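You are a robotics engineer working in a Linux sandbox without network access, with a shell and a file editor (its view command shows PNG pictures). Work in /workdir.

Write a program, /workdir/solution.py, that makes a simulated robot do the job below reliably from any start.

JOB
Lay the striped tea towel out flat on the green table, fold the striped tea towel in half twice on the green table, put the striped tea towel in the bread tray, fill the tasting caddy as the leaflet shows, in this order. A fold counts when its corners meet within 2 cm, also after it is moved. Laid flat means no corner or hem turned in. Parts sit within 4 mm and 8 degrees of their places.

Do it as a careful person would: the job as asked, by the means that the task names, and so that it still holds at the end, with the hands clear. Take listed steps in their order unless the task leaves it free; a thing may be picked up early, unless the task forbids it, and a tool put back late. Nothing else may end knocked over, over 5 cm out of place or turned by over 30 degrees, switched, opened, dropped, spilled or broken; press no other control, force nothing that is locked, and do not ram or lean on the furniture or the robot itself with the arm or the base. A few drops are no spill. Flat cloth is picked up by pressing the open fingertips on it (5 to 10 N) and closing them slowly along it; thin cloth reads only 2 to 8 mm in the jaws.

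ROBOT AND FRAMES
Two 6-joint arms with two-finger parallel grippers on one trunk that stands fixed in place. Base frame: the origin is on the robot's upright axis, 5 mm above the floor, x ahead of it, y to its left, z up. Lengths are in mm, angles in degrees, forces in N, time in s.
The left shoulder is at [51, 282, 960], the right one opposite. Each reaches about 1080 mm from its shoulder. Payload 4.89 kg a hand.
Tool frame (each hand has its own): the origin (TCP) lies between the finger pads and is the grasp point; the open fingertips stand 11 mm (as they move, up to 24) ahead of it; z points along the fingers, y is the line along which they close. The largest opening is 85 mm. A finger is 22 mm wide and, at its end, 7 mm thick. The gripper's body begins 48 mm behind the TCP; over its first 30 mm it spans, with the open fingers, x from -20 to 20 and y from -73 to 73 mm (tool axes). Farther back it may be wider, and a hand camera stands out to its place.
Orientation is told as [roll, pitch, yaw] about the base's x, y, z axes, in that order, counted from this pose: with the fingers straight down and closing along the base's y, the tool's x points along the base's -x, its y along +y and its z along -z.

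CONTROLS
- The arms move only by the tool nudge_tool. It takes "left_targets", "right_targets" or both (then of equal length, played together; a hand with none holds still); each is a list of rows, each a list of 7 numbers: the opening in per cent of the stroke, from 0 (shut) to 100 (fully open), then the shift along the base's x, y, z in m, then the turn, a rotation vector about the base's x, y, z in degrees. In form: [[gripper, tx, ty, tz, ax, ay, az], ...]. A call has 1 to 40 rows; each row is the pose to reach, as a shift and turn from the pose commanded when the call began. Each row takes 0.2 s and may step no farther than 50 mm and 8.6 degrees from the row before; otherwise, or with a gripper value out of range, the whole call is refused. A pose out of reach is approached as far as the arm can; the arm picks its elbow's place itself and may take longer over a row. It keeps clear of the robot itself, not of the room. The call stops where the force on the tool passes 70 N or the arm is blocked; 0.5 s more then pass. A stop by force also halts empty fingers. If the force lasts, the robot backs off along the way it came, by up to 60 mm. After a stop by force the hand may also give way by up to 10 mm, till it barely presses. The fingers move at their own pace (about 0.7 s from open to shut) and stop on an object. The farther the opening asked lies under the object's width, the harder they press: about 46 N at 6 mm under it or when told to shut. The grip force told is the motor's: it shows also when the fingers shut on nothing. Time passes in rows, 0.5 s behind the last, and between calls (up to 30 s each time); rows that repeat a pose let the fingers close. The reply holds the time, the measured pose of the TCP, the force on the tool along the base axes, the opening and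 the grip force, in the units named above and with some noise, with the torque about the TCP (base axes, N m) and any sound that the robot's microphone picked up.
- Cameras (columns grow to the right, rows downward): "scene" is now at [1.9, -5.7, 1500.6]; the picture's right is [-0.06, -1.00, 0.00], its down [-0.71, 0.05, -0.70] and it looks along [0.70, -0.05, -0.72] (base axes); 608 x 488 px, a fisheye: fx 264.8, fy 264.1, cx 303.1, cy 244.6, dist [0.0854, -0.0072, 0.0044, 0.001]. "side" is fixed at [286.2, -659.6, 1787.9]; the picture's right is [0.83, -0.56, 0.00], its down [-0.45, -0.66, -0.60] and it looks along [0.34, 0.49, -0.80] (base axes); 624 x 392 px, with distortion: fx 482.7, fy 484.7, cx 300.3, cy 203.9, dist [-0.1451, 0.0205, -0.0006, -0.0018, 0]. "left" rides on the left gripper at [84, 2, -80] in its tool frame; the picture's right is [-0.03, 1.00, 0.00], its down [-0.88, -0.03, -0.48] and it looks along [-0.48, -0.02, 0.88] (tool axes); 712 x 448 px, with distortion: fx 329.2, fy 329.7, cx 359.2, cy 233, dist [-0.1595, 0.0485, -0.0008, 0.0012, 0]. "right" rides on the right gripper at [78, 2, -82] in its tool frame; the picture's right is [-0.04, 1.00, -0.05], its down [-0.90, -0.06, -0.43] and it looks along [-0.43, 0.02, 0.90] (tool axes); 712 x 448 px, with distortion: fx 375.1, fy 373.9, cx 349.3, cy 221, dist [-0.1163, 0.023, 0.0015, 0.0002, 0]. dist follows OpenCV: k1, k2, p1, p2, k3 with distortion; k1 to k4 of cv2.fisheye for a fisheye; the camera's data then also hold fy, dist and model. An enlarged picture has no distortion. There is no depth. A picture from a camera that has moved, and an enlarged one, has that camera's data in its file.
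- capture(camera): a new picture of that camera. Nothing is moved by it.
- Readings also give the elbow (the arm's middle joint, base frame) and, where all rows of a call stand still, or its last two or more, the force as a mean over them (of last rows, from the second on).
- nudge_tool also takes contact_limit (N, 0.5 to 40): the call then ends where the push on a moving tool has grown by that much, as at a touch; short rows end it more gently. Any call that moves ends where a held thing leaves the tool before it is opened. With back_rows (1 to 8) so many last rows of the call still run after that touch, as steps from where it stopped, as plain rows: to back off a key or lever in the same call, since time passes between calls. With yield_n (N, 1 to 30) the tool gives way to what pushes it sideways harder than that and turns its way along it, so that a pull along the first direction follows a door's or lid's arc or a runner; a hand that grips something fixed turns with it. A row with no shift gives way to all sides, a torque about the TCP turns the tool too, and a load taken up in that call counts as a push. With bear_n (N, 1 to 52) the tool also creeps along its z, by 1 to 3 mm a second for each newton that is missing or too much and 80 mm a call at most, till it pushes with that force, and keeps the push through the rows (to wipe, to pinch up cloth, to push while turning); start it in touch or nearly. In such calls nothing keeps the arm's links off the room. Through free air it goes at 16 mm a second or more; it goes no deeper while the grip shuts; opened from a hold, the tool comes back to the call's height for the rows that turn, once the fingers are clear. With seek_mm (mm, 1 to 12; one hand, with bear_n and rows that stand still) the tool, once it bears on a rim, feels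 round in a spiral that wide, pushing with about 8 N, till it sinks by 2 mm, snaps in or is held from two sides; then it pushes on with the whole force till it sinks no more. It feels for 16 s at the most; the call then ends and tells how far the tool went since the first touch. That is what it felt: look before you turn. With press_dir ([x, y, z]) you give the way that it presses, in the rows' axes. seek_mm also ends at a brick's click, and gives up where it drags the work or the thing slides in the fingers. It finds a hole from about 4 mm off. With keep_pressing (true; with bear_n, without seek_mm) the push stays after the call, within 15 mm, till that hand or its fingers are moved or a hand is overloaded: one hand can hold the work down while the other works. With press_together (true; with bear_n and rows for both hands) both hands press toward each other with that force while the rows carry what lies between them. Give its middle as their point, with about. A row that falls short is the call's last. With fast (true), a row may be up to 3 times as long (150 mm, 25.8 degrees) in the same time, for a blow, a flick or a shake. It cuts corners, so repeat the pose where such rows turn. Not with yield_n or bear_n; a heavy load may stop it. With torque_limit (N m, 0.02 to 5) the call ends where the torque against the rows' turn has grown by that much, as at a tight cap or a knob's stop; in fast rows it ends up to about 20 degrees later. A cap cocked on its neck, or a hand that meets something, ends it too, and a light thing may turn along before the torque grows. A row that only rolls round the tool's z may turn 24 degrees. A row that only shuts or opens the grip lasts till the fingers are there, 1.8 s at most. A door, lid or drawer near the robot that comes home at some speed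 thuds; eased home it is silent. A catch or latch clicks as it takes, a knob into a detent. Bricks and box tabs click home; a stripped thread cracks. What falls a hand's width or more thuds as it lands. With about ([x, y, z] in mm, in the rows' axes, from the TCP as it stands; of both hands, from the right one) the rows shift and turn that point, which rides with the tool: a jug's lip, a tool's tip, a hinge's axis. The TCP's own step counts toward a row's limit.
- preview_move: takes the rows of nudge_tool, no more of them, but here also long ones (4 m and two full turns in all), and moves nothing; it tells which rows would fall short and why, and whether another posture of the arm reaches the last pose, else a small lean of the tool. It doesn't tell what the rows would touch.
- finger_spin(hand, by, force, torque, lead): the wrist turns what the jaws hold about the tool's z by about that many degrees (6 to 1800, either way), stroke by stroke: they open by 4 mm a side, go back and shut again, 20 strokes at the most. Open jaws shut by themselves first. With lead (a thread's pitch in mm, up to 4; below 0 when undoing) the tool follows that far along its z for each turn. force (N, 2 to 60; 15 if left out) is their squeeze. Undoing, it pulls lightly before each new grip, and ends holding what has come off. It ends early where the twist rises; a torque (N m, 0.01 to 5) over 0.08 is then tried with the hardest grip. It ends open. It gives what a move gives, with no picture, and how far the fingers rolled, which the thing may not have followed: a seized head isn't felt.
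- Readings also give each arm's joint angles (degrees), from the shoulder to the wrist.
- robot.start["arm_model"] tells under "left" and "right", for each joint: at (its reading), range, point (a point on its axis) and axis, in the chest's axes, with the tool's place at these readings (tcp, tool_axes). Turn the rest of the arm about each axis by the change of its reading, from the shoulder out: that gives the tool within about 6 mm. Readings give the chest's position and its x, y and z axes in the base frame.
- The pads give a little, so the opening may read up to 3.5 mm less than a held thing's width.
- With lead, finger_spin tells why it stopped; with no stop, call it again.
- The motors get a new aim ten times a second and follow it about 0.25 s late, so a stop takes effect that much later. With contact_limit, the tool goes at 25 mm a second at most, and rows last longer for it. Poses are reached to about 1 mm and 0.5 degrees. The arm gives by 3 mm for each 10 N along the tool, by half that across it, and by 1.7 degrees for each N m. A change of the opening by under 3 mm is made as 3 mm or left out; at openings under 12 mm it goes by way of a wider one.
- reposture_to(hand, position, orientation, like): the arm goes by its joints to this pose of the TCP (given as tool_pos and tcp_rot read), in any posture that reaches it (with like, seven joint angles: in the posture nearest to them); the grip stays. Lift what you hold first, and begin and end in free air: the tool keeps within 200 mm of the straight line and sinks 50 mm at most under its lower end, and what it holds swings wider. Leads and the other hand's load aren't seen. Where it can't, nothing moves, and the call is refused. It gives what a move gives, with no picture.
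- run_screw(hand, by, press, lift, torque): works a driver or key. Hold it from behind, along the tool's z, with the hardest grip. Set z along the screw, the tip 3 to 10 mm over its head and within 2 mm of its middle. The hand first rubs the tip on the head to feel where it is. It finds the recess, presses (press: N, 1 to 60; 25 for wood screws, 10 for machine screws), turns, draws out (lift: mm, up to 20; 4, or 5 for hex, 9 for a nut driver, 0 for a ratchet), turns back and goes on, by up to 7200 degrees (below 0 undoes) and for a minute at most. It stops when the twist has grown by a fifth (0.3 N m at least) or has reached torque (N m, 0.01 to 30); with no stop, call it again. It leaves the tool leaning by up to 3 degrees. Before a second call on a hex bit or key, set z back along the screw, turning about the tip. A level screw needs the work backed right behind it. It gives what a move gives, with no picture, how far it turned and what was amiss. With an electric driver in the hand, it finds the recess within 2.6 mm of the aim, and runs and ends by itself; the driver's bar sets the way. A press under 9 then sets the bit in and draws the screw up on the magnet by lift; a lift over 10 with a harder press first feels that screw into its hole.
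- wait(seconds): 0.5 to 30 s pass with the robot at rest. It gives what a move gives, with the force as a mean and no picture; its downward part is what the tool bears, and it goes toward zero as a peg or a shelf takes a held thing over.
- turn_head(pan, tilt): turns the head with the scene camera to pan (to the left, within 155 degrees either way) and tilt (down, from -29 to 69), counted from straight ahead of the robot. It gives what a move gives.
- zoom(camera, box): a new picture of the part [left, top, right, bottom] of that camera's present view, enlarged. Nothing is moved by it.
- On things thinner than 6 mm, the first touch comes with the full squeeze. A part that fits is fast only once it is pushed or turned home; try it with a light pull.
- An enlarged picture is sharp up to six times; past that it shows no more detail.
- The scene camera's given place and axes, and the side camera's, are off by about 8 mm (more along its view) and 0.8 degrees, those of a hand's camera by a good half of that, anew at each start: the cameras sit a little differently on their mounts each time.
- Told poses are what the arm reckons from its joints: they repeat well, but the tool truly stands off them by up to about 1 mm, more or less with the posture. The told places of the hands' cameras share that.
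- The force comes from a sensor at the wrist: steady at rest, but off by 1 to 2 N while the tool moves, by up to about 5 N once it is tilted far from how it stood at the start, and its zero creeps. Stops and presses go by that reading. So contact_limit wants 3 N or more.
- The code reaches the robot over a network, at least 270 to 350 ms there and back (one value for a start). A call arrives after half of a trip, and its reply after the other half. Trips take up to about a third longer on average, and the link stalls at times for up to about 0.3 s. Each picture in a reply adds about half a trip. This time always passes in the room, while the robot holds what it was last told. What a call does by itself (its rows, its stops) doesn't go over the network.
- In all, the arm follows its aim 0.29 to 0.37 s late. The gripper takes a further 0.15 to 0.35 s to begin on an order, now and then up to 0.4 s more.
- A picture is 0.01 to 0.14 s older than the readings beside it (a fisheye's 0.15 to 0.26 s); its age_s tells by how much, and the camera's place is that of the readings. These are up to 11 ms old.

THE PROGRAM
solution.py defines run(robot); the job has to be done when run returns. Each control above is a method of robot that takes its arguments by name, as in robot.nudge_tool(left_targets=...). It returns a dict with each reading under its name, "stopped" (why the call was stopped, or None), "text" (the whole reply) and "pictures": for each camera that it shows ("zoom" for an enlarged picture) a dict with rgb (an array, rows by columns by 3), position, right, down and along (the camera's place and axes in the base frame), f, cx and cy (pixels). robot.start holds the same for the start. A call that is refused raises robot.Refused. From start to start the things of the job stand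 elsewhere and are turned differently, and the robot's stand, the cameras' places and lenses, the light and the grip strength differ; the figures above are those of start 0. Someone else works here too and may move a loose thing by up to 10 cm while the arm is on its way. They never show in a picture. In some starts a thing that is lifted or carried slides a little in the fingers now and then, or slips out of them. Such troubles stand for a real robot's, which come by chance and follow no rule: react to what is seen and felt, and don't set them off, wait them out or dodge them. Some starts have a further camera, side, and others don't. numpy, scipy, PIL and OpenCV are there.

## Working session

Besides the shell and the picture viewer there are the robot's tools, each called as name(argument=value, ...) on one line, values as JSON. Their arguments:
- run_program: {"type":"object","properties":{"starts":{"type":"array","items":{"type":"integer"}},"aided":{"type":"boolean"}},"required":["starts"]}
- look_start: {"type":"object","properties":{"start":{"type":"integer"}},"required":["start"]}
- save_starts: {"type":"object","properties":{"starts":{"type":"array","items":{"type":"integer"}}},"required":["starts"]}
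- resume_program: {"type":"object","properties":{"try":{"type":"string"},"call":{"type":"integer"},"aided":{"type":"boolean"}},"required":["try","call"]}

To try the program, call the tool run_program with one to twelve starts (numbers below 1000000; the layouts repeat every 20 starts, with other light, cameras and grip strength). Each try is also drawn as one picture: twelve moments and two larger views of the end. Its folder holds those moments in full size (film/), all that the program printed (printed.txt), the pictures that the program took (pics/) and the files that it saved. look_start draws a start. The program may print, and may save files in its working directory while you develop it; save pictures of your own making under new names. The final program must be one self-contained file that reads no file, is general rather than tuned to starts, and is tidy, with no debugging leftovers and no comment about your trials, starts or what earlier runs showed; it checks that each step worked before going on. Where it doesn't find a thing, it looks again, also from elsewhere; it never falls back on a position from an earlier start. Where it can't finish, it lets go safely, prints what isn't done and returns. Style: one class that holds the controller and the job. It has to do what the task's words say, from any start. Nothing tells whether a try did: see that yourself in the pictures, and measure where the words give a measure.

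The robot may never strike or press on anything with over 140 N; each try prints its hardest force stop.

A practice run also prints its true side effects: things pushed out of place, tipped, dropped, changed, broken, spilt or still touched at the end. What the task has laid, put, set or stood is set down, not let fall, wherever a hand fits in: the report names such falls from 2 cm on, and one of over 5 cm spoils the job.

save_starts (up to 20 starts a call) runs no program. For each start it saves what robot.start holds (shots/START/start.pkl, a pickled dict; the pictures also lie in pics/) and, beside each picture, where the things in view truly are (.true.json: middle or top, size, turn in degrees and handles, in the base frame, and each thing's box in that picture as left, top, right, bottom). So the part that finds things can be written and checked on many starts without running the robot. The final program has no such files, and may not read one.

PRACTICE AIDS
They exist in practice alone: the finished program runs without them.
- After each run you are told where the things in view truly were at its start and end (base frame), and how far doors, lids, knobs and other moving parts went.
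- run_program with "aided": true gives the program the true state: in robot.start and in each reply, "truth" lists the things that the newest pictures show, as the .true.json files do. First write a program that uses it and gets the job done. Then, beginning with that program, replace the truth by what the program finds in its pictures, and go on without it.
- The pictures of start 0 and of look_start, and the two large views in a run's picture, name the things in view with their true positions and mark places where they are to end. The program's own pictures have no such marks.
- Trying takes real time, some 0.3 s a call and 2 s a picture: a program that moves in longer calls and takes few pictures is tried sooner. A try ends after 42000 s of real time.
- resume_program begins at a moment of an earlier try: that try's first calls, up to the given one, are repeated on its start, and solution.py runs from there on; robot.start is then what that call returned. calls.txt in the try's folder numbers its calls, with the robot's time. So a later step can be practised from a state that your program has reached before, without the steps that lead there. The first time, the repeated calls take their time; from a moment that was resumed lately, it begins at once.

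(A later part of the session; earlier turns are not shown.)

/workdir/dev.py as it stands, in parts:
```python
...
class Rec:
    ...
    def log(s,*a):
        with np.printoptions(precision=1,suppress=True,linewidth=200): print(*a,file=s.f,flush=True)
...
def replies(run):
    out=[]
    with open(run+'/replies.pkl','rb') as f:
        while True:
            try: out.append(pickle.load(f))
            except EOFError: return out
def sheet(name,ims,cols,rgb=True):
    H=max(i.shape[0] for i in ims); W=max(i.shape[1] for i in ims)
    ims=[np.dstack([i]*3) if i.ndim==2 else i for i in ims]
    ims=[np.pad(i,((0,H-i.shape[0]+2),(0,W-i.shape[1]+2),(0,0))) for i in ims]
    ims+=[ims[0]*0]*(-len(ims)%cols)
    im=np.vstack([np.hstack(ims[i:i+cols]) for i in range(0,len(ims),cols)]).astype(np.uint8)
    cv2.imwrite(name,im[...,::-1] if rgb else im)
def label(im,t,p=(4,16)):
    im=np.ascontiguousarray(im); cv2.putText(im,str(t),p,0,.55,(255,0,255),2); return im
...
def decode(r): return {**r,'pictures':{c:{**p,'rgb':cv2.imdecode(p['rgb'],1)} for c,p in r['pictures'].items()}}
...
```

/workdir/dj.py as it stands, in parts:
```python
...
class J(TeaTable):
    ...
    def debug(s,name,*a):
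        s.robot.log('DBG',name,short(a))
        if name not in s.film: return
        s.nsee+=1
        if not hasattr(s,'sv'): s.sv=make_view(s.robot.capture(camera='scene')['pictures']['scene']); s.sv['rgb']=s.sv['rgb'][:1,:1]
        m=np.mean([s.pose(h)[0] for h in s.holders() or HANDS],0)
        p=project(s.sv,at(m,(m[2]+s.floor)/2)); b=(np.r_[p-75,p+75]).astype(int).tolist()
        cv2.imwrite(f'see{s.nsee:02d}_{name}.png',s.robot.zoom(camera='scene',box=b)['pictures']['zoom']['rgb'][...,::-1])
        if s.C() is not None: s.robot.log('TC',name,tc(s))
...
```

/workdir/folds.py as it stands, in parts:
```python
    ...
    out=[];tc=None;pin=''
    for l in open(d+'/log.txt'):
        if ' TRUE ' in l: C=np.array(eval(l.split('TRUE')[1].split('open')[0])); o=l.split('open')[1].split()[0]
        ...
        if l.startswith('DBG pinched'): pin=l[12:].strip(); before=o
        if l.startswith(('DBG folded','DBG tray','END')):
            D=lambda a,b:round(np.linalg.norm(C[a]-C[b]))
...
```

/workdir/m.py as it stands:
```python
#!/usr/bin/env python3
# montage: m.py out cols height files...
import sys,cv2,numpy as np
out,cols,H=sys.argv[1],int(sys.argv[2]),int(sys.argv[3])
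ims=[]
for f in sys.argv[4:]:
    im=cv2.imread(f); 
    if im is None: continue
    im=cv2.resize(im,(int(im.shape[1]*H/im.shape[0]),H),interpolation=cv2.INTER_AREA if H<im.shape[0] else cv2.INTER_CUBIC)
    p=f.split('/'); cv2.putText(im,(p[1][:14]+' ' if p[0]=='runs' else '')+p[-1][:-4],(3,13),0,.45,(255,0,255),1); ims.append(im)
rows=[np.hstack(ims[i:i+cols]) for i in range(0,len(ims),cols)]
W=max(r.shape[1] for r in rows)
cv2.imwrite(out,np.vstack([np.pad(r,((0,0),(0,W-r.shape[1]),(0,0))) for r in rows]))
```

View /workdir/v/a.png

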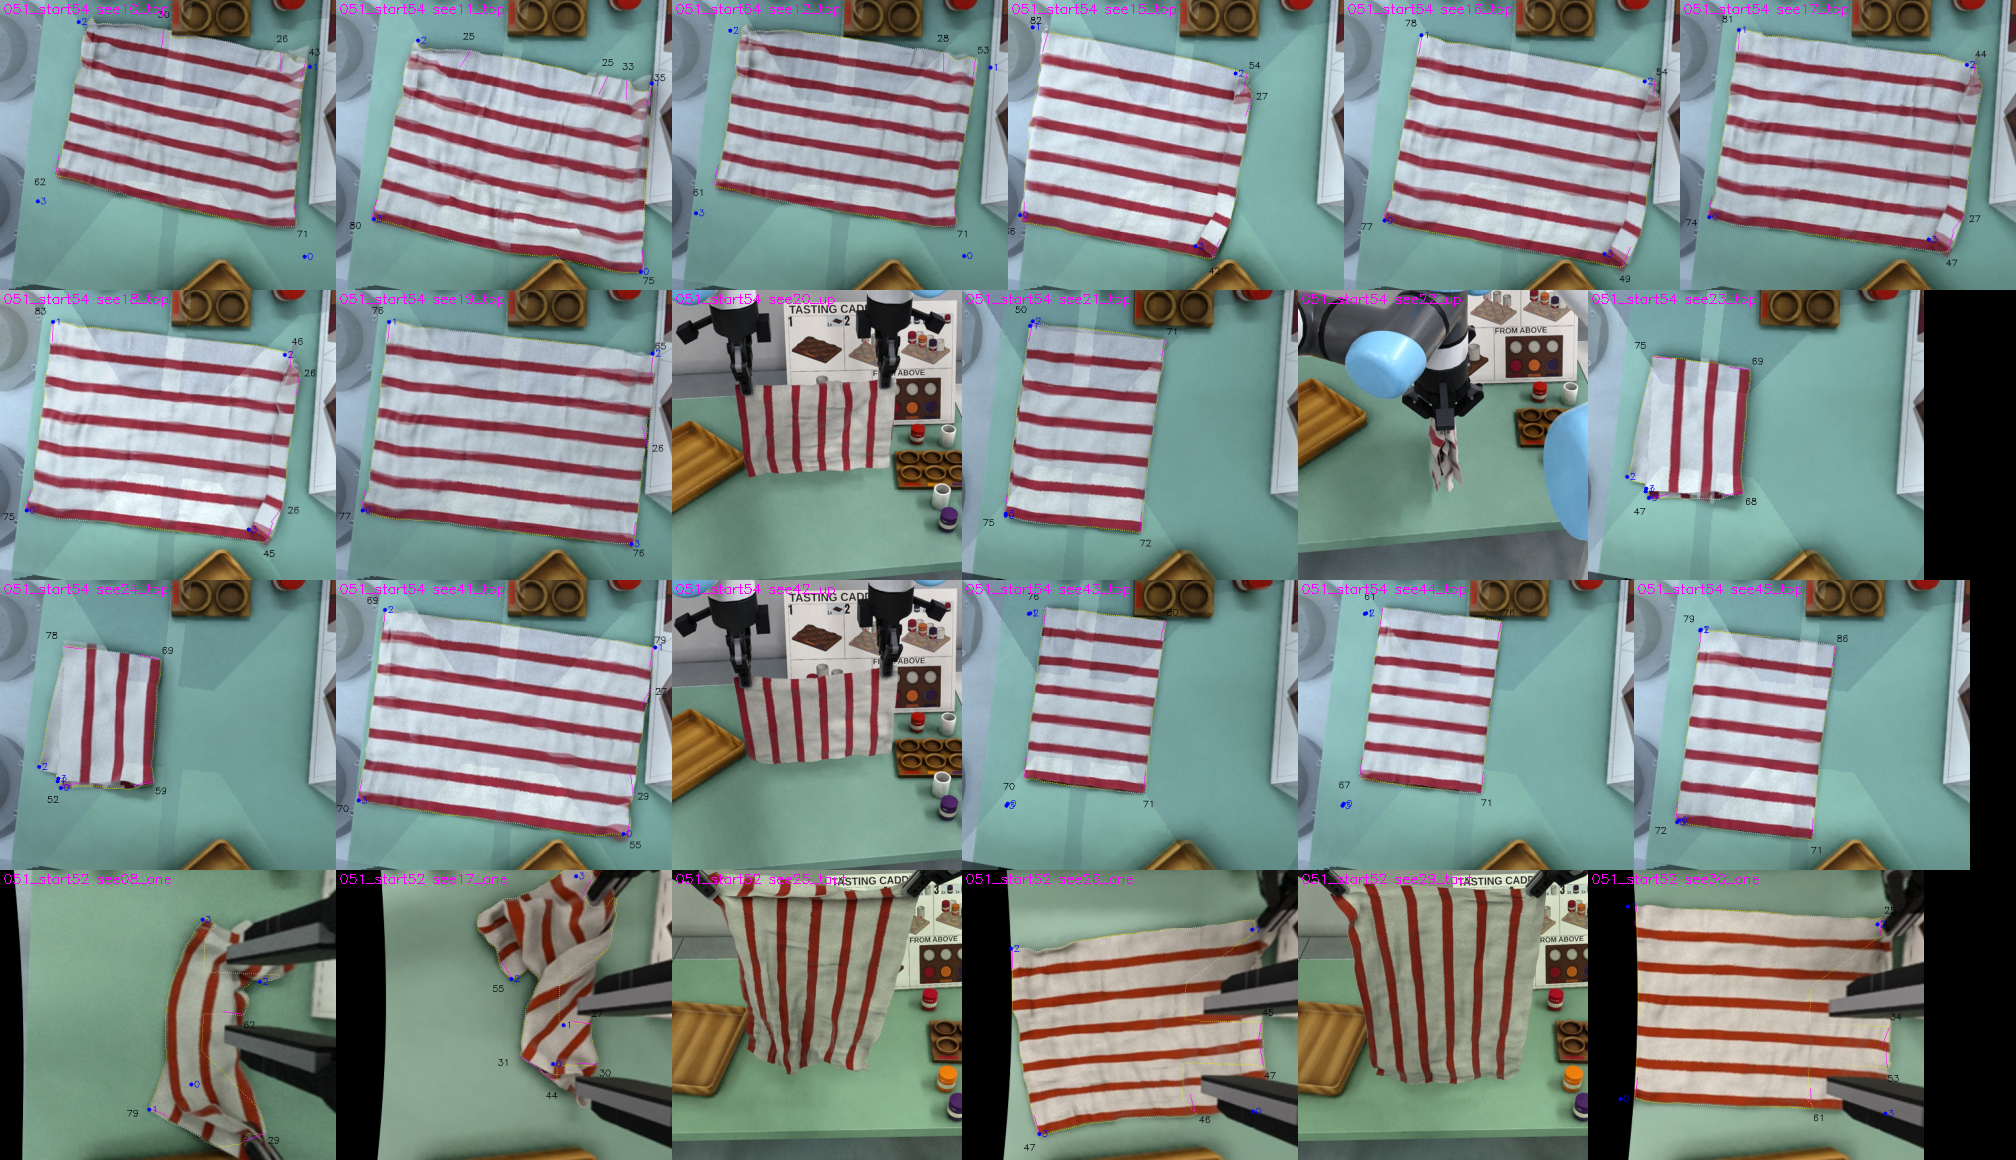

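```bash
cd /workdir; for s in 45 46 53; do d=runs/051_start$s; grep -B2 "DBG tray" $d/log.txt | head -2 | tail -1 | cut -c1-60; done; d=runs/051_start45; n=$(grep -n "DBG taken" $d/log.txt | cut -d: -f1); sed -n "$n,+22p" $d/log.txt | cut -c1-170; cat > t25.py <<'E'
from dj import *
ims=[]
for s in sys.argv[1:]:
    run=glob.glob('runs/'+s)[0]; L=open(run+'/log.txt').read().split('\n'); R=replies(run)
    for k,l in enumerate(L):
        if l.startswith('DBG tray'):
            n=int(L[k-1].split()[0][1:]); ims.append(label(decode(R[n-1][2])['pictures']['left']['rgb'],run[5:]))
    last=None
    for k,(n,kw,r) in enumerate(R):
        t=[x for x in r.get('truth') or [] if 'tray' in x['name'] and 'top' in x]
        if t and t[0]['top']!=last: last=t[0]['top']; print(s,k+1,last,t[0].get('turn'))
sheet('v/b.png',ims,3)
E
python3 t25.py 051_start45 051_start46 051_start53;  d=runs/051_start49; python3 m.py v/a.png 6 290 $d/see2[67]*.png $d/see3[1-3]*.png $d/see36*.png; python3 -c "
import cv2,numpy as np
a,b=cv2.imread('v/a.png'),cv2.imread('v/b.png'); b=cv2.resize(b,None,fx=a.shape[1]/b.shape[1],fy=a.shape[1]/b.shape[1]); cv2.imwrite('v/a.png',np.vstack([a,b[:,:a.shape[1]]]))"; grep "^TC" $d/log.txt | sed -n '26,36p'
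```

```text
#272 capture t=None real=1879 left pic70 TRUE [[950, 255, 77
#253 capture t=None real=1960 left pic64 TRUE [[837, 385, 74
#229 capture t=None real=1411 left pic62 TRUE [[708, 398, 76
DBG taken []
#262 zoom t=None real=1778 scene pic67 TRUE [[753, 3, 744], [744, 5, 744], [750, 2, 750], [754, -16, 744]] open 0.24 top 768.0
TC taken [[177, 1, 2], [168, 3, 2], [174, 0, 8], [179, -18, 2]]
#263 nudge_tool t=732.6 real=1797 L[19] [656.1, -61.9, 1004.1] [34, 0, -94] F[3.4, -0.9, -3.2] g2.8 
#264 nudge_tool t=738.1 real=1817 L[22] [965.2, 156.0, 1006.5] [26, 3, -120] F[2.7, -1.6, -2.8] g2.8 
#265 capture t=None real=1820 left pic68 TRUE [[1026, 201, 801], [1027, 202, 810], [1036, 203, 811], [998, 202, 797]] open 0.07 top 1008.0
#266 nudge_tool t=740.6 real=1828 L[4] [965.7, 156.0, 949.4] [26, 2, -120] F[2.9, -1.8, -2.6] g2.8 
DBG hang []
#267 zoom t=None real=1830 scene pic69 TRUE [[1026, 198, 744], [1029, 198, 752], [1037, 198, 753], [995, 201, 744]] open 0.07 top 950.0
TC hang [[437, 213, 2], [440, 213, 10], [448, 213, 11], [406, 214, 2]]
#268 nudge_tool t=747.6 real=1861 L[25] [749.0, 282.9, 785.5] [47, 0, -120] F[4.6, -2.3, -4.1] g2.8 
#269 nudge_tool t=749.1 real=1868 L[3] [750.0, 281.9, 792.6] [47, 0, -120] F[4.9, -2.3, -4.8] g18.1 
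#270 nudge_tool t=751.9 real=1875 L[8] [708.3, 307.0, 882.2] [47, 0, -120] F[4.5, -2.4, -5.2] g18.1 
#271 nudge_tool t=757.0 real=1878 L[21] [809.9, 239.9, 1047.9] [0, 12, -13] F[-1.4, -0.1, 1.1] g85.3 
#272 capture t=None real=1879 left pic70 TRUE [[950, 255, 775], [943, 259, 778], [943, 258, 785], [940, 237, 764]] open 0.25 top 793.0
DBG tray [0.64, 0.01]
>> put_in_tray [{'low': [481.8, -401.8], 'mask': 'arr', 'red': 'arr', 'parallax': 'arr', 'views': ['view', 'view'], 'tips': [{'point': [695.8, -165.2], 'inward': 90.38, '
#273 nudge_tool t=760.9 real=1882 L[12] [480.1, 529.3, 1069.2] [0, 0, 0] F[0.1, -0.9, -0.1] g85.3 
#274 nudge_tool t=764.6 real=1884 R[14] [801.6, -334.4, 956.8] [0, 10, 7] F[0.2, -1.1, 0.1] g84.8 
#275 capture t=None real=1885 right pic71 TRUE [[950, 255, 775], [943, 259, 778], [943, 258, 785], [940, 237, 764]] open 0.25 top 793.0
DBG caddy [[-0.2, 0.3, 0.0, -0.0], 1.75]
DBG fill [['pot', 'pot', 'pot', 'red', 'orange', 'purple'], [81.74, 80.08, 152.79, 182.81, 118.74, 82.51]]
#276 nudge_tool t=767.9 real=1887 R[7] [930.7, -388.6, 927.3] [0, 2, 2] F[0.2, -0.6, 0.5] g84.8 
051_start45 1 [828.0, 199.0, 748.0] None
051_start45 29 [835.0, 232.0, 748.0] None
051_start45 268 [792.0, 259.0, 748.0] None
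051_start46 1 [743.0, 317.0, 742.0] None
051_start53 1 [806.0, 307.0, 753.0] None
TC top [[377, -179, 5], [427, 96, 34], [38, 140, 7], [25, -149, 1]] [0.92, 778.0]
TC top [[372, -177, 6], [422, 98, 34], [33, 125, 7], [28, -165, 1]] [0.9, 778.0]
TC over [[333, -172, 5], [375, 101, 34], [-19, 117, 0], [-10, -167, -14]]
TC hang [[70, -165, 48], [74, 119, 50], [68, 118, 464], [61, -168, 462]]
TC top [[0, -176, -102], [-12, 111, -100], [308, 119, 1], [304, -167, 17]] [0.76, 761.0]
TC top [[20, -175, 1], [21, 112, 8], [430, 121, 1], [426, -169, 17]] [0.99, 761.0]
TC top [[24, -174, 1], [20, 118, 2], [427, 124, 1], [429, -164, 17]] [0.98, 761.0]
TC top [[49, -189, 1], [32, 101, 3], [437, 116, 1], [456, -146, 15]] [0.94, 759.0]
TC over [[-15, -177, -13], [-23, 111, -10], [388, 115, 1], [388, -169, 15]]
TC hang [[65, -174, 468], [61, 110, 466], [40, 106, 52], [55, -178, 56]]
TC top [[315, -177, 1], [312, 113, 1], [-10, 109, -100], [-1, -181, -94]] [0.77, 751.0]
```

View /workdir/v/a.png

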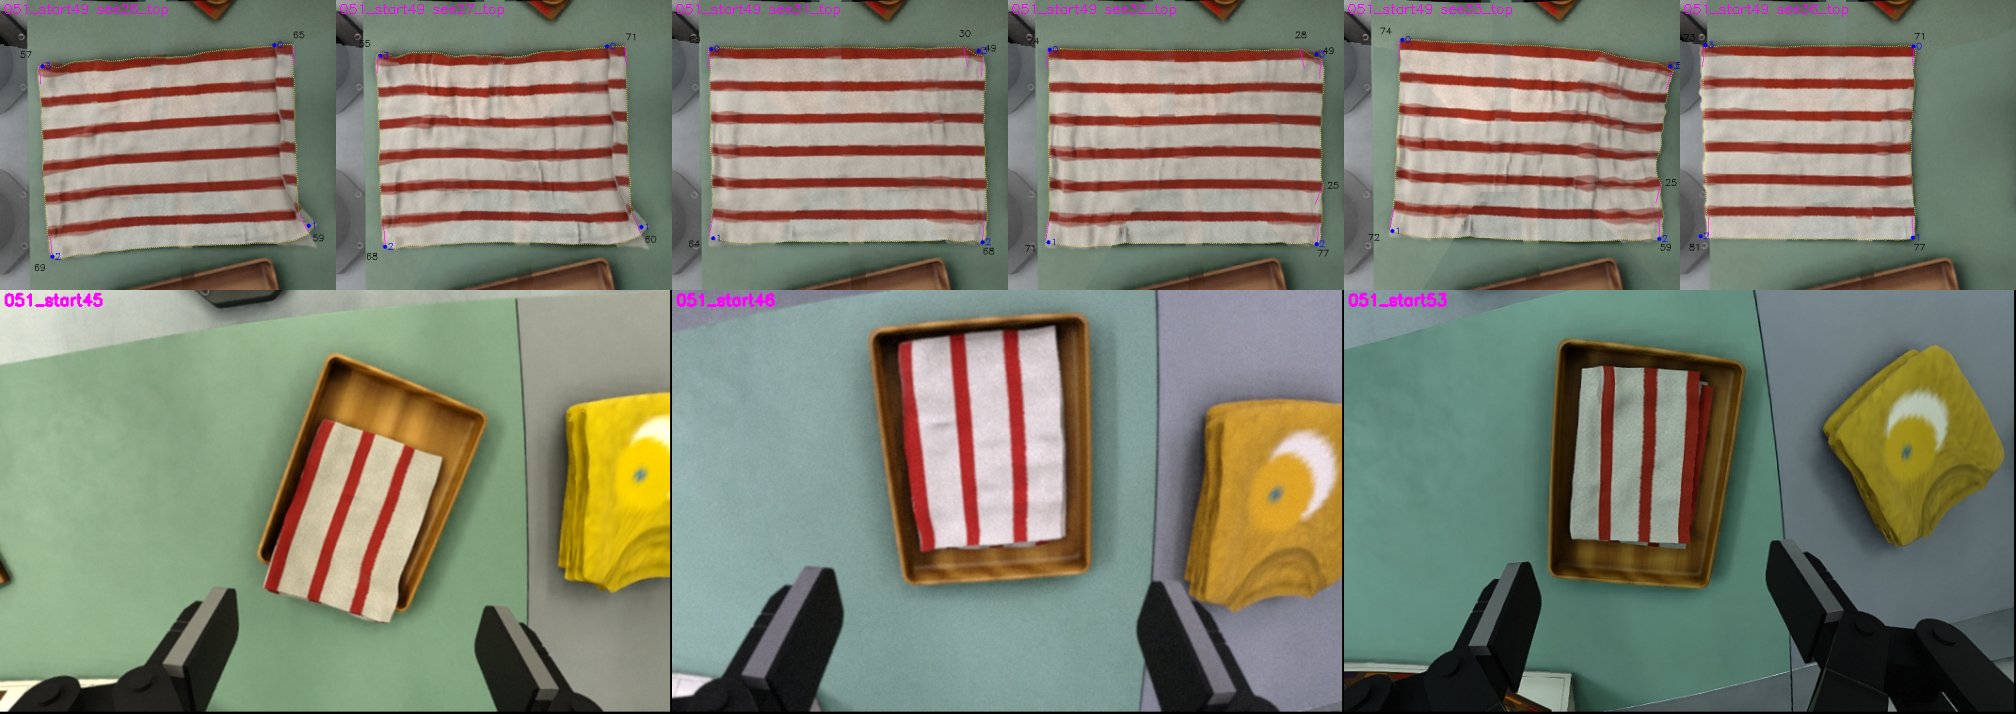

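```bash
cd /workdir && ls && wc -l src/*.py && cat dev.py && cat dj.py && cat exp.py
```

```text
__pycache__
cal5.pkl
core.py
dev.py
dj.py
e.py
exp.py
fake.py
folds.py
lib0.py
lint.py
m.py
mont.py
pics
runs
s.sh
shots
solution.py
src
src_039
src_042
src_050
src_051
src_old
start0
story.py
t1.py
t10.py
t11.py
t12.py
t13.py
t14.py
t15.py
t16.py
t17.py
t18.py
t19.py
t2.py
t20.py
t21.py
t22.py
t23.py
t24.py
t25.py
t3.py
t4.py
t5.py
t6.py
t7.py
t8.py
t9.py
v
var
   156 src/a_head.py
    57 src/b_calib.py
   201 src/c_things.py
   116 src/d_towel.py
   194 src/m_motion.py
   237 src/n_survey.py
   123 src/p_parts.py
   201 src/q_cloth.py
   373 src/r_towel.py
   187 src/s_fold.py
  1845 total
"""development helpers: recorder, loader"""
import pickle,glob,json,time,os,sys,cv2,numpy as np
def load_core():
    ns={}
    for f in sorted(glob.glob('/workdir/src/*.py')): pass
    src=''.join(open(f).read() for f in sorted(glob.glob('/workdir/src/*.py')))
    open('/workdir/core.py','w').write(src)
class Rec:
    def __init__(s,robot):
        s._r=robot; s.start=dict(robot.start); s.Refused=robot.Refused; s.n=0; s.t0=time.time()
        if 'arm_model' not in s.start: s.start['arm_model']=pickle.load(open('/workdir/shots/0/start.pkl','rb'))['arm_model']
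        s.truth=s.start.get('truth'); s.f=open('log.txt','a'); s.npic=0
        if 'left_tool_pos' not in s.start: s.start.update(robot.wait(seconds=0.5)); s.n+=1
        if not all(h in s.start.get('pictures',{}) for h in ('left','right')):
            s.start['pictures']={h:robot.capture(camera=h)['pictures'][h] for h in ('left','right')}; s.n+=2
    def log(s,*a):
        with np.printoptions(precision=1,suppress=True,linewidth=200): print(*a,file=s.f,flush=True)
    def thing(s,name): return [t for t in s.truth if name in t['name']]
    def __getattr__(s,name):
        def call(**kw):
            t=time.time(); r=getattr(s._r,name)(**kw); s.n+=1
            if r.get('truth'): s.truth=r['truth']
            m=f"#{s.n} {name} t={r.get('clock')} real={time.time()-s.t0:.0f}"
            if name=='nudge_tool':
                for h in ('left','right'):
                    if h+'_targets' in kw: m+=f" {h[0].upper()}[{len(kw[h+'_targets'])}] {r[h+'_tool_pos']} {[round(x) for x in r[h+'_tcp_rot']]} F{r[h+'_wrist_force']} g{r[h+'_finger_gap']}"
                m+=' '+str({k:v for k,v in kw.items() if 'targets' not in k} or '')
                if r['stopped']: m+=' STOP '+r['stopped'][:90]
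                extra=[l for l in r['text'].split('\n') if not l.startswith(('left_','right_','clock','chest','head','left joints','right joints')) and l.strip() and l not in (r['stopped'] or '')]
                if extra and not r['stopped']: m+=' TXT '+' | '.join(extra)[:200]
            elif name in('capture','zoom'):
                m+=f" {kw['camera']} pic{s.npic}"; s.npic+=1
                if r.get('truth') and s.thing('towel'): T=s.thing('towel')[0]; m+=f" TRUE {np.array(T['own_corners']).astype(int).tolist()} open {T['lies_open']} top {T['top_z']}"
            s.log(m)
            with open('replies.pkl','ab') as f: pickle.dump((name,kw,{**r,'pictures':{c:{**p,'rgb':cv2.imencode('.png',p['rgb'],[cv2.IMWRITE_PNG_COMPRESSION,1])[1]} for c,p in r.get('pictures',{}).items()}}),f)
            return r
        return call
def pics(run):
    out=[]
    for f in sorted(glob.glob(run+'/pics/*.png'),key=lambda f:int(os.path.basename(f).split('_')[0])):
        if os.path.basename(f).startswith('000'): continue
        out.append(f)
    return out
def pic(f):
    p=json.load(open(f[:-4]+'.json')); p['rgb']=cv2.imread(f)[...,::-1].copy(); return p
def replies(run):
    out=[]
    with open(run+'/replies.pkl','rb') as f:
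        while True:
            try: out.append(pickle.load(f))
            except EOFError: return out
def sheet(name,ims,cols,rgb=True):
    H=max(i.shape[0] for i in ims); W=max(i.shape[1] for i in ims)
    ims=[np.dstack([i]*3) if i.ndim==2 else i for i in ims]
    ims=[np.pad(i,((0,H-i.shape[0]+2),(0,W-i.shape[1]+2),(0,0))) for i in ims]
    ims+=[ims[0]*0]*(-len(ims)%cols)
    im=np.vstack([np.hstack(ims[i:i+cols]) for i in range(0,len(ims),cols)]).astype(np.uint8)
    cv2.imwrite(name,im[...,::-1] if rgb else im)
def label(im,t,p=(4,16)):
    im=np.ascontiguousarray(im); cv2.putText(im,str(t),p,0,.55,(255,0,255),2); return im
def offline(cls=None):
    import core,types
    st=pickle.load(open('/workdir/shots/0/start.pkl','rb'))
    return (cls or core.TeaTable)(types.SimpleNamespace(start=st,log=lambda *a:None))
def sub(f,a,b,n=1):
    p=glob.glob(f'/workdir/src/{f}*.py')[0]; s=open(p).read(); assert s.count(a)>=1 and (n==0 or s.count(a)==n),(f,a,s.count(a)); open(p,'w').write(s.replace(a,b)); load_core()
def redef(f,code):
    """replace (or append) the functions given in code in src file f"""
    import re
    p=glob.glob(f'/workdir/src/{f}*.py')[0]; s=open(p).read()
    ind=re.search(r'^( *)def ',code,re.M).group(1)
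    for part in re.split(rf'^(?={ind}def )',code,flags=re.M):
        if not part.strip(): continue
        name=re.match(r' *def (\w+)',part).group(1); part=part.rstrip('\n')+'\n'
        m=re.search(rf'^{ind}def {name}\(.*\n(?:\n*{ind}    .*\n)*',s,re.M)
        s=s[:m.start()]+part+s[m.end():] if m else s+('\n' if ind else '\n\n')+part
    open(p,'w').write(s); load_core()
def undef(f,*names):
    import re
    p=glob.glob(f'/workdir/src/{f}*.py')[0]; s=open(p).read()
    for name in names:
        m=re.search(rf'(?<=\n)\n+^( {{0,4}})def {name}\(.*\n(?:\n*\1    .*\n)*',s,re.M); s=s[:m.start()]+s[m.end():]
    open(p,'w').write(s); load_core()

def decode(r): return {**r,'pictures':{c:{**p,'rgb':cv2.imdecode(p['rgb'],1)} for c,p in r['pictures'].items()}}
def save(j,name):
    pickle.dump({**{k:v for k,v in j.__dict__.items() if k!='robot' and not callable(v)},'ncall':j.robot.n},open(f'state_{name}.pkl','wb')); j.robot.log('STATE',name,'call',j.robot.n)
def restore(j,run,name,live=True):
    d=pickle.load(open(f'/workdir/runs/{run}/state_{name}.pkl','rb'))
    if live: j.robot.n+=d['ncall']
    j.__dict__.update(d); return j
def startno(): return int(os.getcwd().split('start')[-1].split('_')[0])
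def trace(cls,*names):
    for n in names:
        def w(self,*a,_f=getattr(cls,n),_n=n,**k):
            t=time.process_time(); r=_f(self,*a,**k); self.robot.log('>>',_n,str(short(a))[:420],'=',short(r),f'cpu {time.process_time()-t:.1f}'); return r
        setattr(cls,n,w)
def short(x):
    if isinstance(x,dict): return {k:short(v) for k,v in x.items() if k not in('rgb',)} if 'rgb' not in x else 'view'
    if isinstance(x,(list,tuple)): return [short(v) for v in x]
    if isinstance(x,np.ndarray): return np.round(x.astype(float),1).tolist() if x.size<9 else 'arr'
    if isinstance(x,(float,np.floating)): return round(float(x),2)
    if isinstance(x,(np.bool_,np.integer)): return x.item()
    return x
if __name__=='__main__': load_core()
"""dev subclass with logging"""
from core import *
from dev import *
def towel_img(j,t,C=None):
    P=grid(t['low'],t['low']+659.5); S=[sample(v,at(P,j.floor+NAP)) for v in t['views']]
    w=np.array([s[1]+1e-3 for s in S])[...,None]; im=((np.array([s[0] for s in S])*w).sum(0)/w.sum(0)).astype(np.uint8)
    im=np.ascontiguousarray(im)
    for p in (outline(t['mask']).astype(int)[::3] if t['mask'].any() else []): im[p[1],p[0]]=(255,255,0)
    for c in t['tips']:
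        if c['likeness']>.25:
            q=(c['point']-t['low']).astype(int); cv2.line(im,tuple(q),tuple((q+30*heading(c['short'])).astype(int)),(255,0,255),1)
            cv2.putText(im,f"{c['likeness']*100:.0f}",tuple((q+-22*heading(c['inward'])+[-14,5]).astype(int)),0,.45,(0,0,0),1)
    if C is not None:
        for k,p in enumerate(C):
            q=(p[:2]-t['low']).astype(int); cv2.circle(im,tuple(q),3,(0,0,255),-1); cv2.putText(im,str(k),tuple(q+4),0,.45,(0,0,255),1)
    return im[110:550,50:560]
class J(TeaTable):
    nsee=0; ndbg=0; film=('taut','over','hang','up','taken','took')
    def C(s): return np.array(s.robot.thing('towel')[0]['own_corners']) if s.robot.truth and s.robot.thing('towel') else None
    def read_towel(s,*a,**k):
        t=super().read_towel(*a,**k); s.nsee+=1
        kind='top' if len(a[0])>1 else 'one' if a[0][0]['origin'][2]>s.floor+330 else 'close'
        cv2.imwrite(f'see{s.nsee:02d}_{kind}.png',towel_img(s,t,s.C())[...,::-1])
        pickle.dump(({'views':t['views']},s.C()),open(f'see{s.nsee:02d}.pkl','wb')); save(s,f'see{s.nsee:02d}')
        s.robot.log('TC',kind,tc(s) if s.C() is not None else None,s.C() is not None and [s.robot.thing('towel')[0][k] for k in('lies_open','top_z')])
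        return t
    limit=3000
    def see_towel(s,*a):
        if time.time()-s.robot.t0>s.limit and s.done==0: raise Trouble('dev time limit')
        return super().see_towel(*a)
    def debug(s,name,*a):
        s.robot.log('DBG',name,short(a))
        if name not in s.film: return
        s.nsee+=1
        if not hasattr(s,'sv'): s.sv=make_view(s.robot.capture(camera='scene')['pictures']['scene']); s.sv['rgb']=s.sv['rgb'][:1,:1]
        m=np.mean([s.pose(h)[0] for h in s.holders() or HANDS],0)
        p=project(s.sv,at(m,(m[2]+s.floor)/2)); b=(np.r_[p-75,p+75]).astype(int).tolist()
        cv2.imwrite(f'see{s.nsee:02d}_{name}.png',s.robot.zoom(camera='scene',box=b)['pictures']['zoom']['rgb'][...,::-1])
        if s.C() is not None: s.robot.log('TC',name,tc(s))
trace(TeaTable,'spot_part','carry_part','survey','pinch','take_tip','fetch_corner','trail','unfurl','lay_out','take_overhang','shift_tray','see_things','is_spread','put_in_tray','fill_caddy','slide','rub','sweep','square','halve')

def resume(robot,run,name,call,cls=None):
    r=Rec(robot); j=(cls or J)(r); keep={k:getattr(j,k) for k in('state','aim','opening')}
    restore(j,run,name,False); j.__dict__.update(keep); r.n+=call; j.nsee=0
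    j.opening={h:0.0 if j.gap(h)<10 else j.gap(h) for h in HANDS}
    return r,j

def variant():
    for k in range(20):
        try: os.mkdir(f'/workdir/var/{k}'); print('variant',k); return k
        except FileExistsError: pass
def tc(j):
    C=j.C(); return np.c_[j.on_table(C),C[:,2]-j.floor].round().astype(int).tolist()

def whole(robot):
    r=Rec(robot); j=J(r)
    try: j.work()
    finally: r.log('END done',j.done); save(j,'end')
from dj import *
def tools(j):
    way=heading(j.ahead)
    def H(h,d,z,span,lean=0,yaw=None): return np.array([*j.spot(d,j.bed+SIDE[h]*span/2),z,j.hold(h)[3] if yaw is None else j.ahead+yaw*SIDE[h],*lean*way])
    def go(*S,**o): return j.lead({h:[H(h,*s) for s in S] for h in HANDS},**o)
    return go
def snap(j,name,hands=HANDS):
    for h in hands:
        j.nsee+=1; cv2.imwrite(f'see{j.nsee:02d}_{name}{h[0]}.png',j.robot.capture(camera=h)['pictures'][h]['rgb'][100:,130:580,::-1])
    if j.C() is not None: j.robot.log('TC',name,tc(j))
def fold(j,starts,ends,inset=8.,side=30.,tilt=45.,beyond=0.,drop=10.,pics=True):
    ways=[unit(e-s) for s,e in zip(starts,ends)]
    holds=take(j,starts,ways,inset,side)
    tracks={}
    for (hand,hold),end,other,way in zip(holds.items(),ends,ends[::-1],ways):
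        goal=np.array([*end+(beyond-inset)*way+side*unit(other-end),drop,hold[3],*-tilt*way])
        narrow=np.r_[10*unit(other-end),0,0,0,0]
        rise=dist(goal[:2],hold[:2])*np.eye(6)[2]
        tracks[hand]=[hold+share*(goal-hold)+height*rise+narrow*(share<1) for share,height in ((0.06,0.08),(0.5,0.47),(0.92,0.08),(1,0))]
    j.lead({h:tracks[h][:2] for h in HANDS},speed=90); j.debug('up')
    j.lead({h:tracks[h][2:] for h in HANDS},speed=90,settle=1); j.debug('down')
    if pics: snap(j,'down',['left'])
    j.let_go(HANDS)
    return True

def take(j,starts,ways,inset,side,turnby=0):
    spots=[(s+inset*w+side*unit(o-s),bearing(w)+turnby) for s,o,w in zip(starts,starts[::-1],ways)]
    holds=j.plan_pinch(spots,strict=3); j.robot.log('HOLDS',short(holds))
    j.hover(holds); j.pinch(holds); j.robot.log('NOTE gaps',[j.gap(h) for h in holds])
    for h,w in zip(holds,ways):
        if not j.has_cloth(h):
            holds[h][:2]+=6*w; j.pinch({h:holds[h]}); j.robot.log('NOTE again',h,j.gap(h))
    assert len(j.holders())==2
    return holds
def jaws(j,name,h):
    p,R=j.pose(h); j.nsee+=1
    if not hasattr(j,'jawpx'): j.jawpx={}
    if h not in j.jawpx: j.jawpx[h]=project(j.look(h),p+20*R[:,2])
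    c=j.jawpx[h]; b=np.r_[c-[130,120],c+[130,100]].astype(int).tolist()
    cv2.imwrite(f'see{j.nsee:02d}_{name}{h[0]}.png',j.robot.zoom(camera=h,box=b)['pictures']['zoom']['rgb'][::-1,::-1,::-1])
    j.robot.log('TC',name,h,j.gap(h),j.state[h+'_gripper_force'],tc(j) if j.C() is not None else None)
def call_of(run,name): return pickle.load(open(f'/workdir/runs/{run}/state_{name}.pkl','rb'))['ncall']
def scoop(j,tips,d=28.,op=40.,strict=3,hands=HANDS):
    """tips: [(point, inward bearing)]"""
    spots=[(p+(d-op/2)*heading(b),b+90) for p,b in tips]
    if len(tips)==2: spots=[(s,y if heading(y)@(o[0]-s)>0 else y+180) for (s,y),o in zip(spots,spots[::-1])]
    holds=j.plan_pinch(spots,hands,strict=strict); j.robot.log('HOLDS',short(holds))
    j.hover(holds)
    j.move({h:[j.waypoint(holds[h]+[0,0,z,0,0,0],op) for z in (50,14)] for h in holds},speed=120)
    rows={h:[(*j.aim[h],op)]*6+[(j.aim[h][0]+at(heading(b),0)*op/2*s,j.aim[h][1],op*(1-o)) for s,o in ((0,.2),(.2,.4),(.4,.6),(.6,1),(.85,1),(1,1),(1,1))] for h,(p,b) in zip(holds,tips)}
    j.play(rows,bear_n=7,press_dir=[0,0,-1]); j.robot.log('NOTE gaps',[j.gap(h) for h in holds],[short(j.hold(h)) for h in holds])
    return {h:j.hold(h) for h in holds}
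def release(j,outs,op=22.,sweep=38.):
    j.move({h:[(None,None,op)] for h in outs},settle=1)
    j.lead({h:[j.hold(h)+[*sweep*o,6,0,0,0],j.hold(h)+[*(sweep+5)*o,80,0,0,0]] for h,o in outs.items()},speed=70)
def fold2(j,starts,ends,alpha=45.,d=28.,tilt=20.,drop=8.,beyond=0.,side=18.):
    ways=[unit(e-s) for s,e in zip(starts,ends)]; hems=[unit(o-s) for s,o in zip(starts,starts[::-1])]
    c,s_=heading(alpha); off=side*(1-alpha/45)
    holds=scoop(j,[(s+off*u,bearing(c*w+s_*u)) for s,w,u in zip(starts,ways,hems)],d)
    j.robot.capture(camera='left'); j.robot.log('TC scooped',tc(j))
    assert len(j.holders())==2
    tracks={}; outs={}
    for (hand,hold),end,other,w,u in zip(holds.items(),ends,ends[::-1],ways,hems):
        u2=unit(other-end); outs[hand]=c*w-s_*u2
        yaw=hold[3]+wrap(bearing(outs[hand])-bearing(c*w+s_*u))
        goal=np.array([*end+beyond*w+off*u2-(d-4)*outs[hand],drop,yaw,*-tilt*w])
        narrow=np.r_[4*u2,0,0,0,0]; rise=dist(goal[:2],hold[:2])*np.eye(6)[2]
        tracks[hand]=[hold+share*(goal-hold)+height*rise+narrow*(share<1) for share,height in ((0.06,0.08),(0.5,0.48),(0.92,0.08),(1,0))]
    j.lead({h:tracks[h][:2] for h in HANDS},speed=90); j.debug('up')
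    j.lead({h:tracks[h][2:] for h in HANDS},speed=90,settle=1)
    for h in HANDS: jaws(j,'down',h)
    release(j,outs)
def shift_tray(j,v):
    mid,ang,l,w=j.tray; u=unit(v); q=placed(u,0.,-ang); t=1/np.max(abs(q)/(np.array([l,w])/2))
    R=attitude(j.ahead)
    j.swing('left',j.fingertips(mid+(t-55)*u,16,R,0.0))
    j.move({'left':[j.fingertips(mid+(t-24)*u+v,16,R,0.0)]},speed=50,settle=2); j.robot.log('NOTE tray',j.force('left'))
    j.move({'left':[j.fingertips(mid+(t-34)*u+v,130,R,0.0)]})
    j.tray=(mid+v,ang,l,w)
def halve(j,a,b,hang,depth,inset=22.):
    u=unit(b-a); spots=[(a+inset*u,bearing(u)),(b-inset*u,bearing(-u))]; span=dist(a,b)-2*inset
    holds=j.plan_pinch(spots,strict=3); j.robot.log('HOLDS',short(holds))
    j.hover(holds); j.pinch(holds); j.robot.log('NOTE gaps',[j.gap(h) for h in holds])
    for k in range(2):
      for h,w in zip(holds,(u,-u)):
        if not j.has_cloth(h):
            jaws(j,'miss',h); holds[h][:2]+=4*w; j.pinch({h:holds[h]}); j.robot.log('NOTE again',h,j.gap(h))
    assert len(j.holders())==2
    for h in HANDS: jaws(j,'pinch',h)
    span=dist(*(holds[h][:2] for h in HANDS))
    mid=(a+b)/2; line=bearing(holds['left'][:2]-holds['right'][:2]); spin=wrap(j.ahead+90-line)
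    def H(h,m,z,s): return np.array([*m+SIDE[h]*span/2*heading(line+s*spin),z,holds[h][3]+s*spin,0,0])
    def go(*S,**o): j.lead({h:[H(h,*s) for s in S] for h in HANDS},**o)
    go((mid,hang+50,0),speed=80,settle=1); j.debug('up')
    out=j.spot(-45,j.bed)
    go(*[(mid+s*(out-mid),hang+50,s) for s in (.25,.5,.75,1)],(out,70,1),speed=110,settle=2)
    go((j.spot(40,j.bed),45,1),(j.spot(depth-30,j.bed),25,1),(j.spot(depth,j.bed),6,1),speed=90,settle=1); j.debug('laid')
    j.let_go(HANDS,26.)
def poise(j,places,z=12):
    """shut fingers over places"""
    j.move({h:[(None,None,0.0)] for h in places})
    H={h:np.array([*p,z,j.hold(h)[3],0,0]) for h,p in places.items()}
    j.lead({h:[raised(j.hold(h),max(0,60-j.hold(h)[2])),raised(H[h],50),H[h]] for h in H},speed=180)
def rub(j,shifts,N=5,n=4,**o):
    j.play({h:[(j.aim[h][0]+at(v,0)*s,j.aim[h][1],0.0) for s in [0]*6+list(np.linspace(0,1,n+1))+[1]] for h,v in shifts.items()},bear_n=N,press_dir=[0,0,-1],**o)
def lift(j,hands=HANDS): j.move({h:[(j.aim[h][0]+50*UP,None,None)] for h in hands},speed=120)
def measure(j,depth=210):
    t=j.see_towel(depth); Q=j.corners_of(t); cr=Q[0]+Q[3]-Q[1]-Q[2]; w=Q[2]+Q[3]-Q[0]-Q[1]
    j.robot.log('NOTE quad',j.on_table(Q).round().tolist(),'L,W',round(np.hypot(*w)/2),round(np.hypot(*cr)/2),'shear',round(wrap(bearing(w)+90-bearing(cr),180),1))
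    return t,Q
def closeup(j,h,p,yaw,name,height=170,back=15,off=45,size=55):
    j.swing(h,j.vantage(h,p,yaw,height,back,off),settle=1)
    v=j.look(h,at(p+size*ring(8),j.floor+5)); j.nsee+=1
    cv2.imwrite(f'see{j.nsee:02d}_{name}.png',v['rgb'][::-1,::-1,::-1]); j.robot.log('TC',name,tc(j)); return v
def scoop2(j,tips,d=30.,op=46.,hands=HANDS,N=8):
    spots=[(p+(d-op/2)*heading(b),b+90) for p,b in tips]
    if len(tips)==2: spots=[(s,y if heading(y)@(o[0]-s)>0 else y+180) for (s,y),o in zip(spots,spots[::-1])]
    holds=j.plan_pinch(spots,hands,strict=3); j.robot.log('HOLDS',short(holds))
    j.hover(holds)
    j.move({h:[j.waypoint(holds[h]+[0,0,z,0,0,0],op) for z in (50,18)] for h in holds},speed=120)
    rows={h:[(*j.aim[h],op)]*7+[(j.aim[h][0]+at(heading(b),0)*(op-6)/2*s,j.aim[h][1],op*(1-o)) for s,o in ((.17,.15),(.35,.3),(.52,.45),(.7,.6),(1,1),(1,1),(1,1))] for h,(p,b) in zip(holds,tips)}
    j.play(rows,bear_n=N,press_dir=[0,0,-1]); j.debug('scooped')
    return {h:j.hold(h) for h in holds}
def sweep(j,Q,k,lift=7.0,far=82,hold=0):
    c=Q[k]; hand='left' if k in(0,3) else 'right'; hem=unit(Q[k^1]-c); side=unit(Q[3-k]-c); way=-unit(hem+side)
    places={hand:c-70*way,OTHER[hand]:c+190*hem+70*side}
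    j.move({hand:[(None,None,0.0)],OTHER[hand]:[(None,None,24.0)]})
    H={h:np.array([*p,13,j.hold(h)[3],0,0]) for h,p in places.items()}
    j.lead({h:[raised(H[h],50),H[h]] for h in H},speed=180)
    j.move({h:[(None,None,None)] for h in HANDS},settle=7,bear_n=9,press_dir=[0,0,-1])
    H={h:j.hold(h) for h in HANDS}; j.robot.log('NOTE',short(H))
    j.lead({hand:[raised(H[hand],lift),H[hand]+[*far*way,lift,0,0,0]],OTHER[hand]:[raised(H[OTHER[hand]],-2.5)]*2},speed=40,settle=1)
    if hold:
        j.move({hand:[(None,None,None)]},settle=6,bear_n=15,press_dir=[0,0,-1],keep_pressing=True); j.robot.wait(seconds=hold); j.robot.capture(camera=hand); j.robot.log('TC pressed',tc(j))
    j.move({h:[(j.aim[h][0]+40*UP,None,None),(j.aim[h][0]+60*UP,None,14.)] for h in HANDS},speed=120)
```

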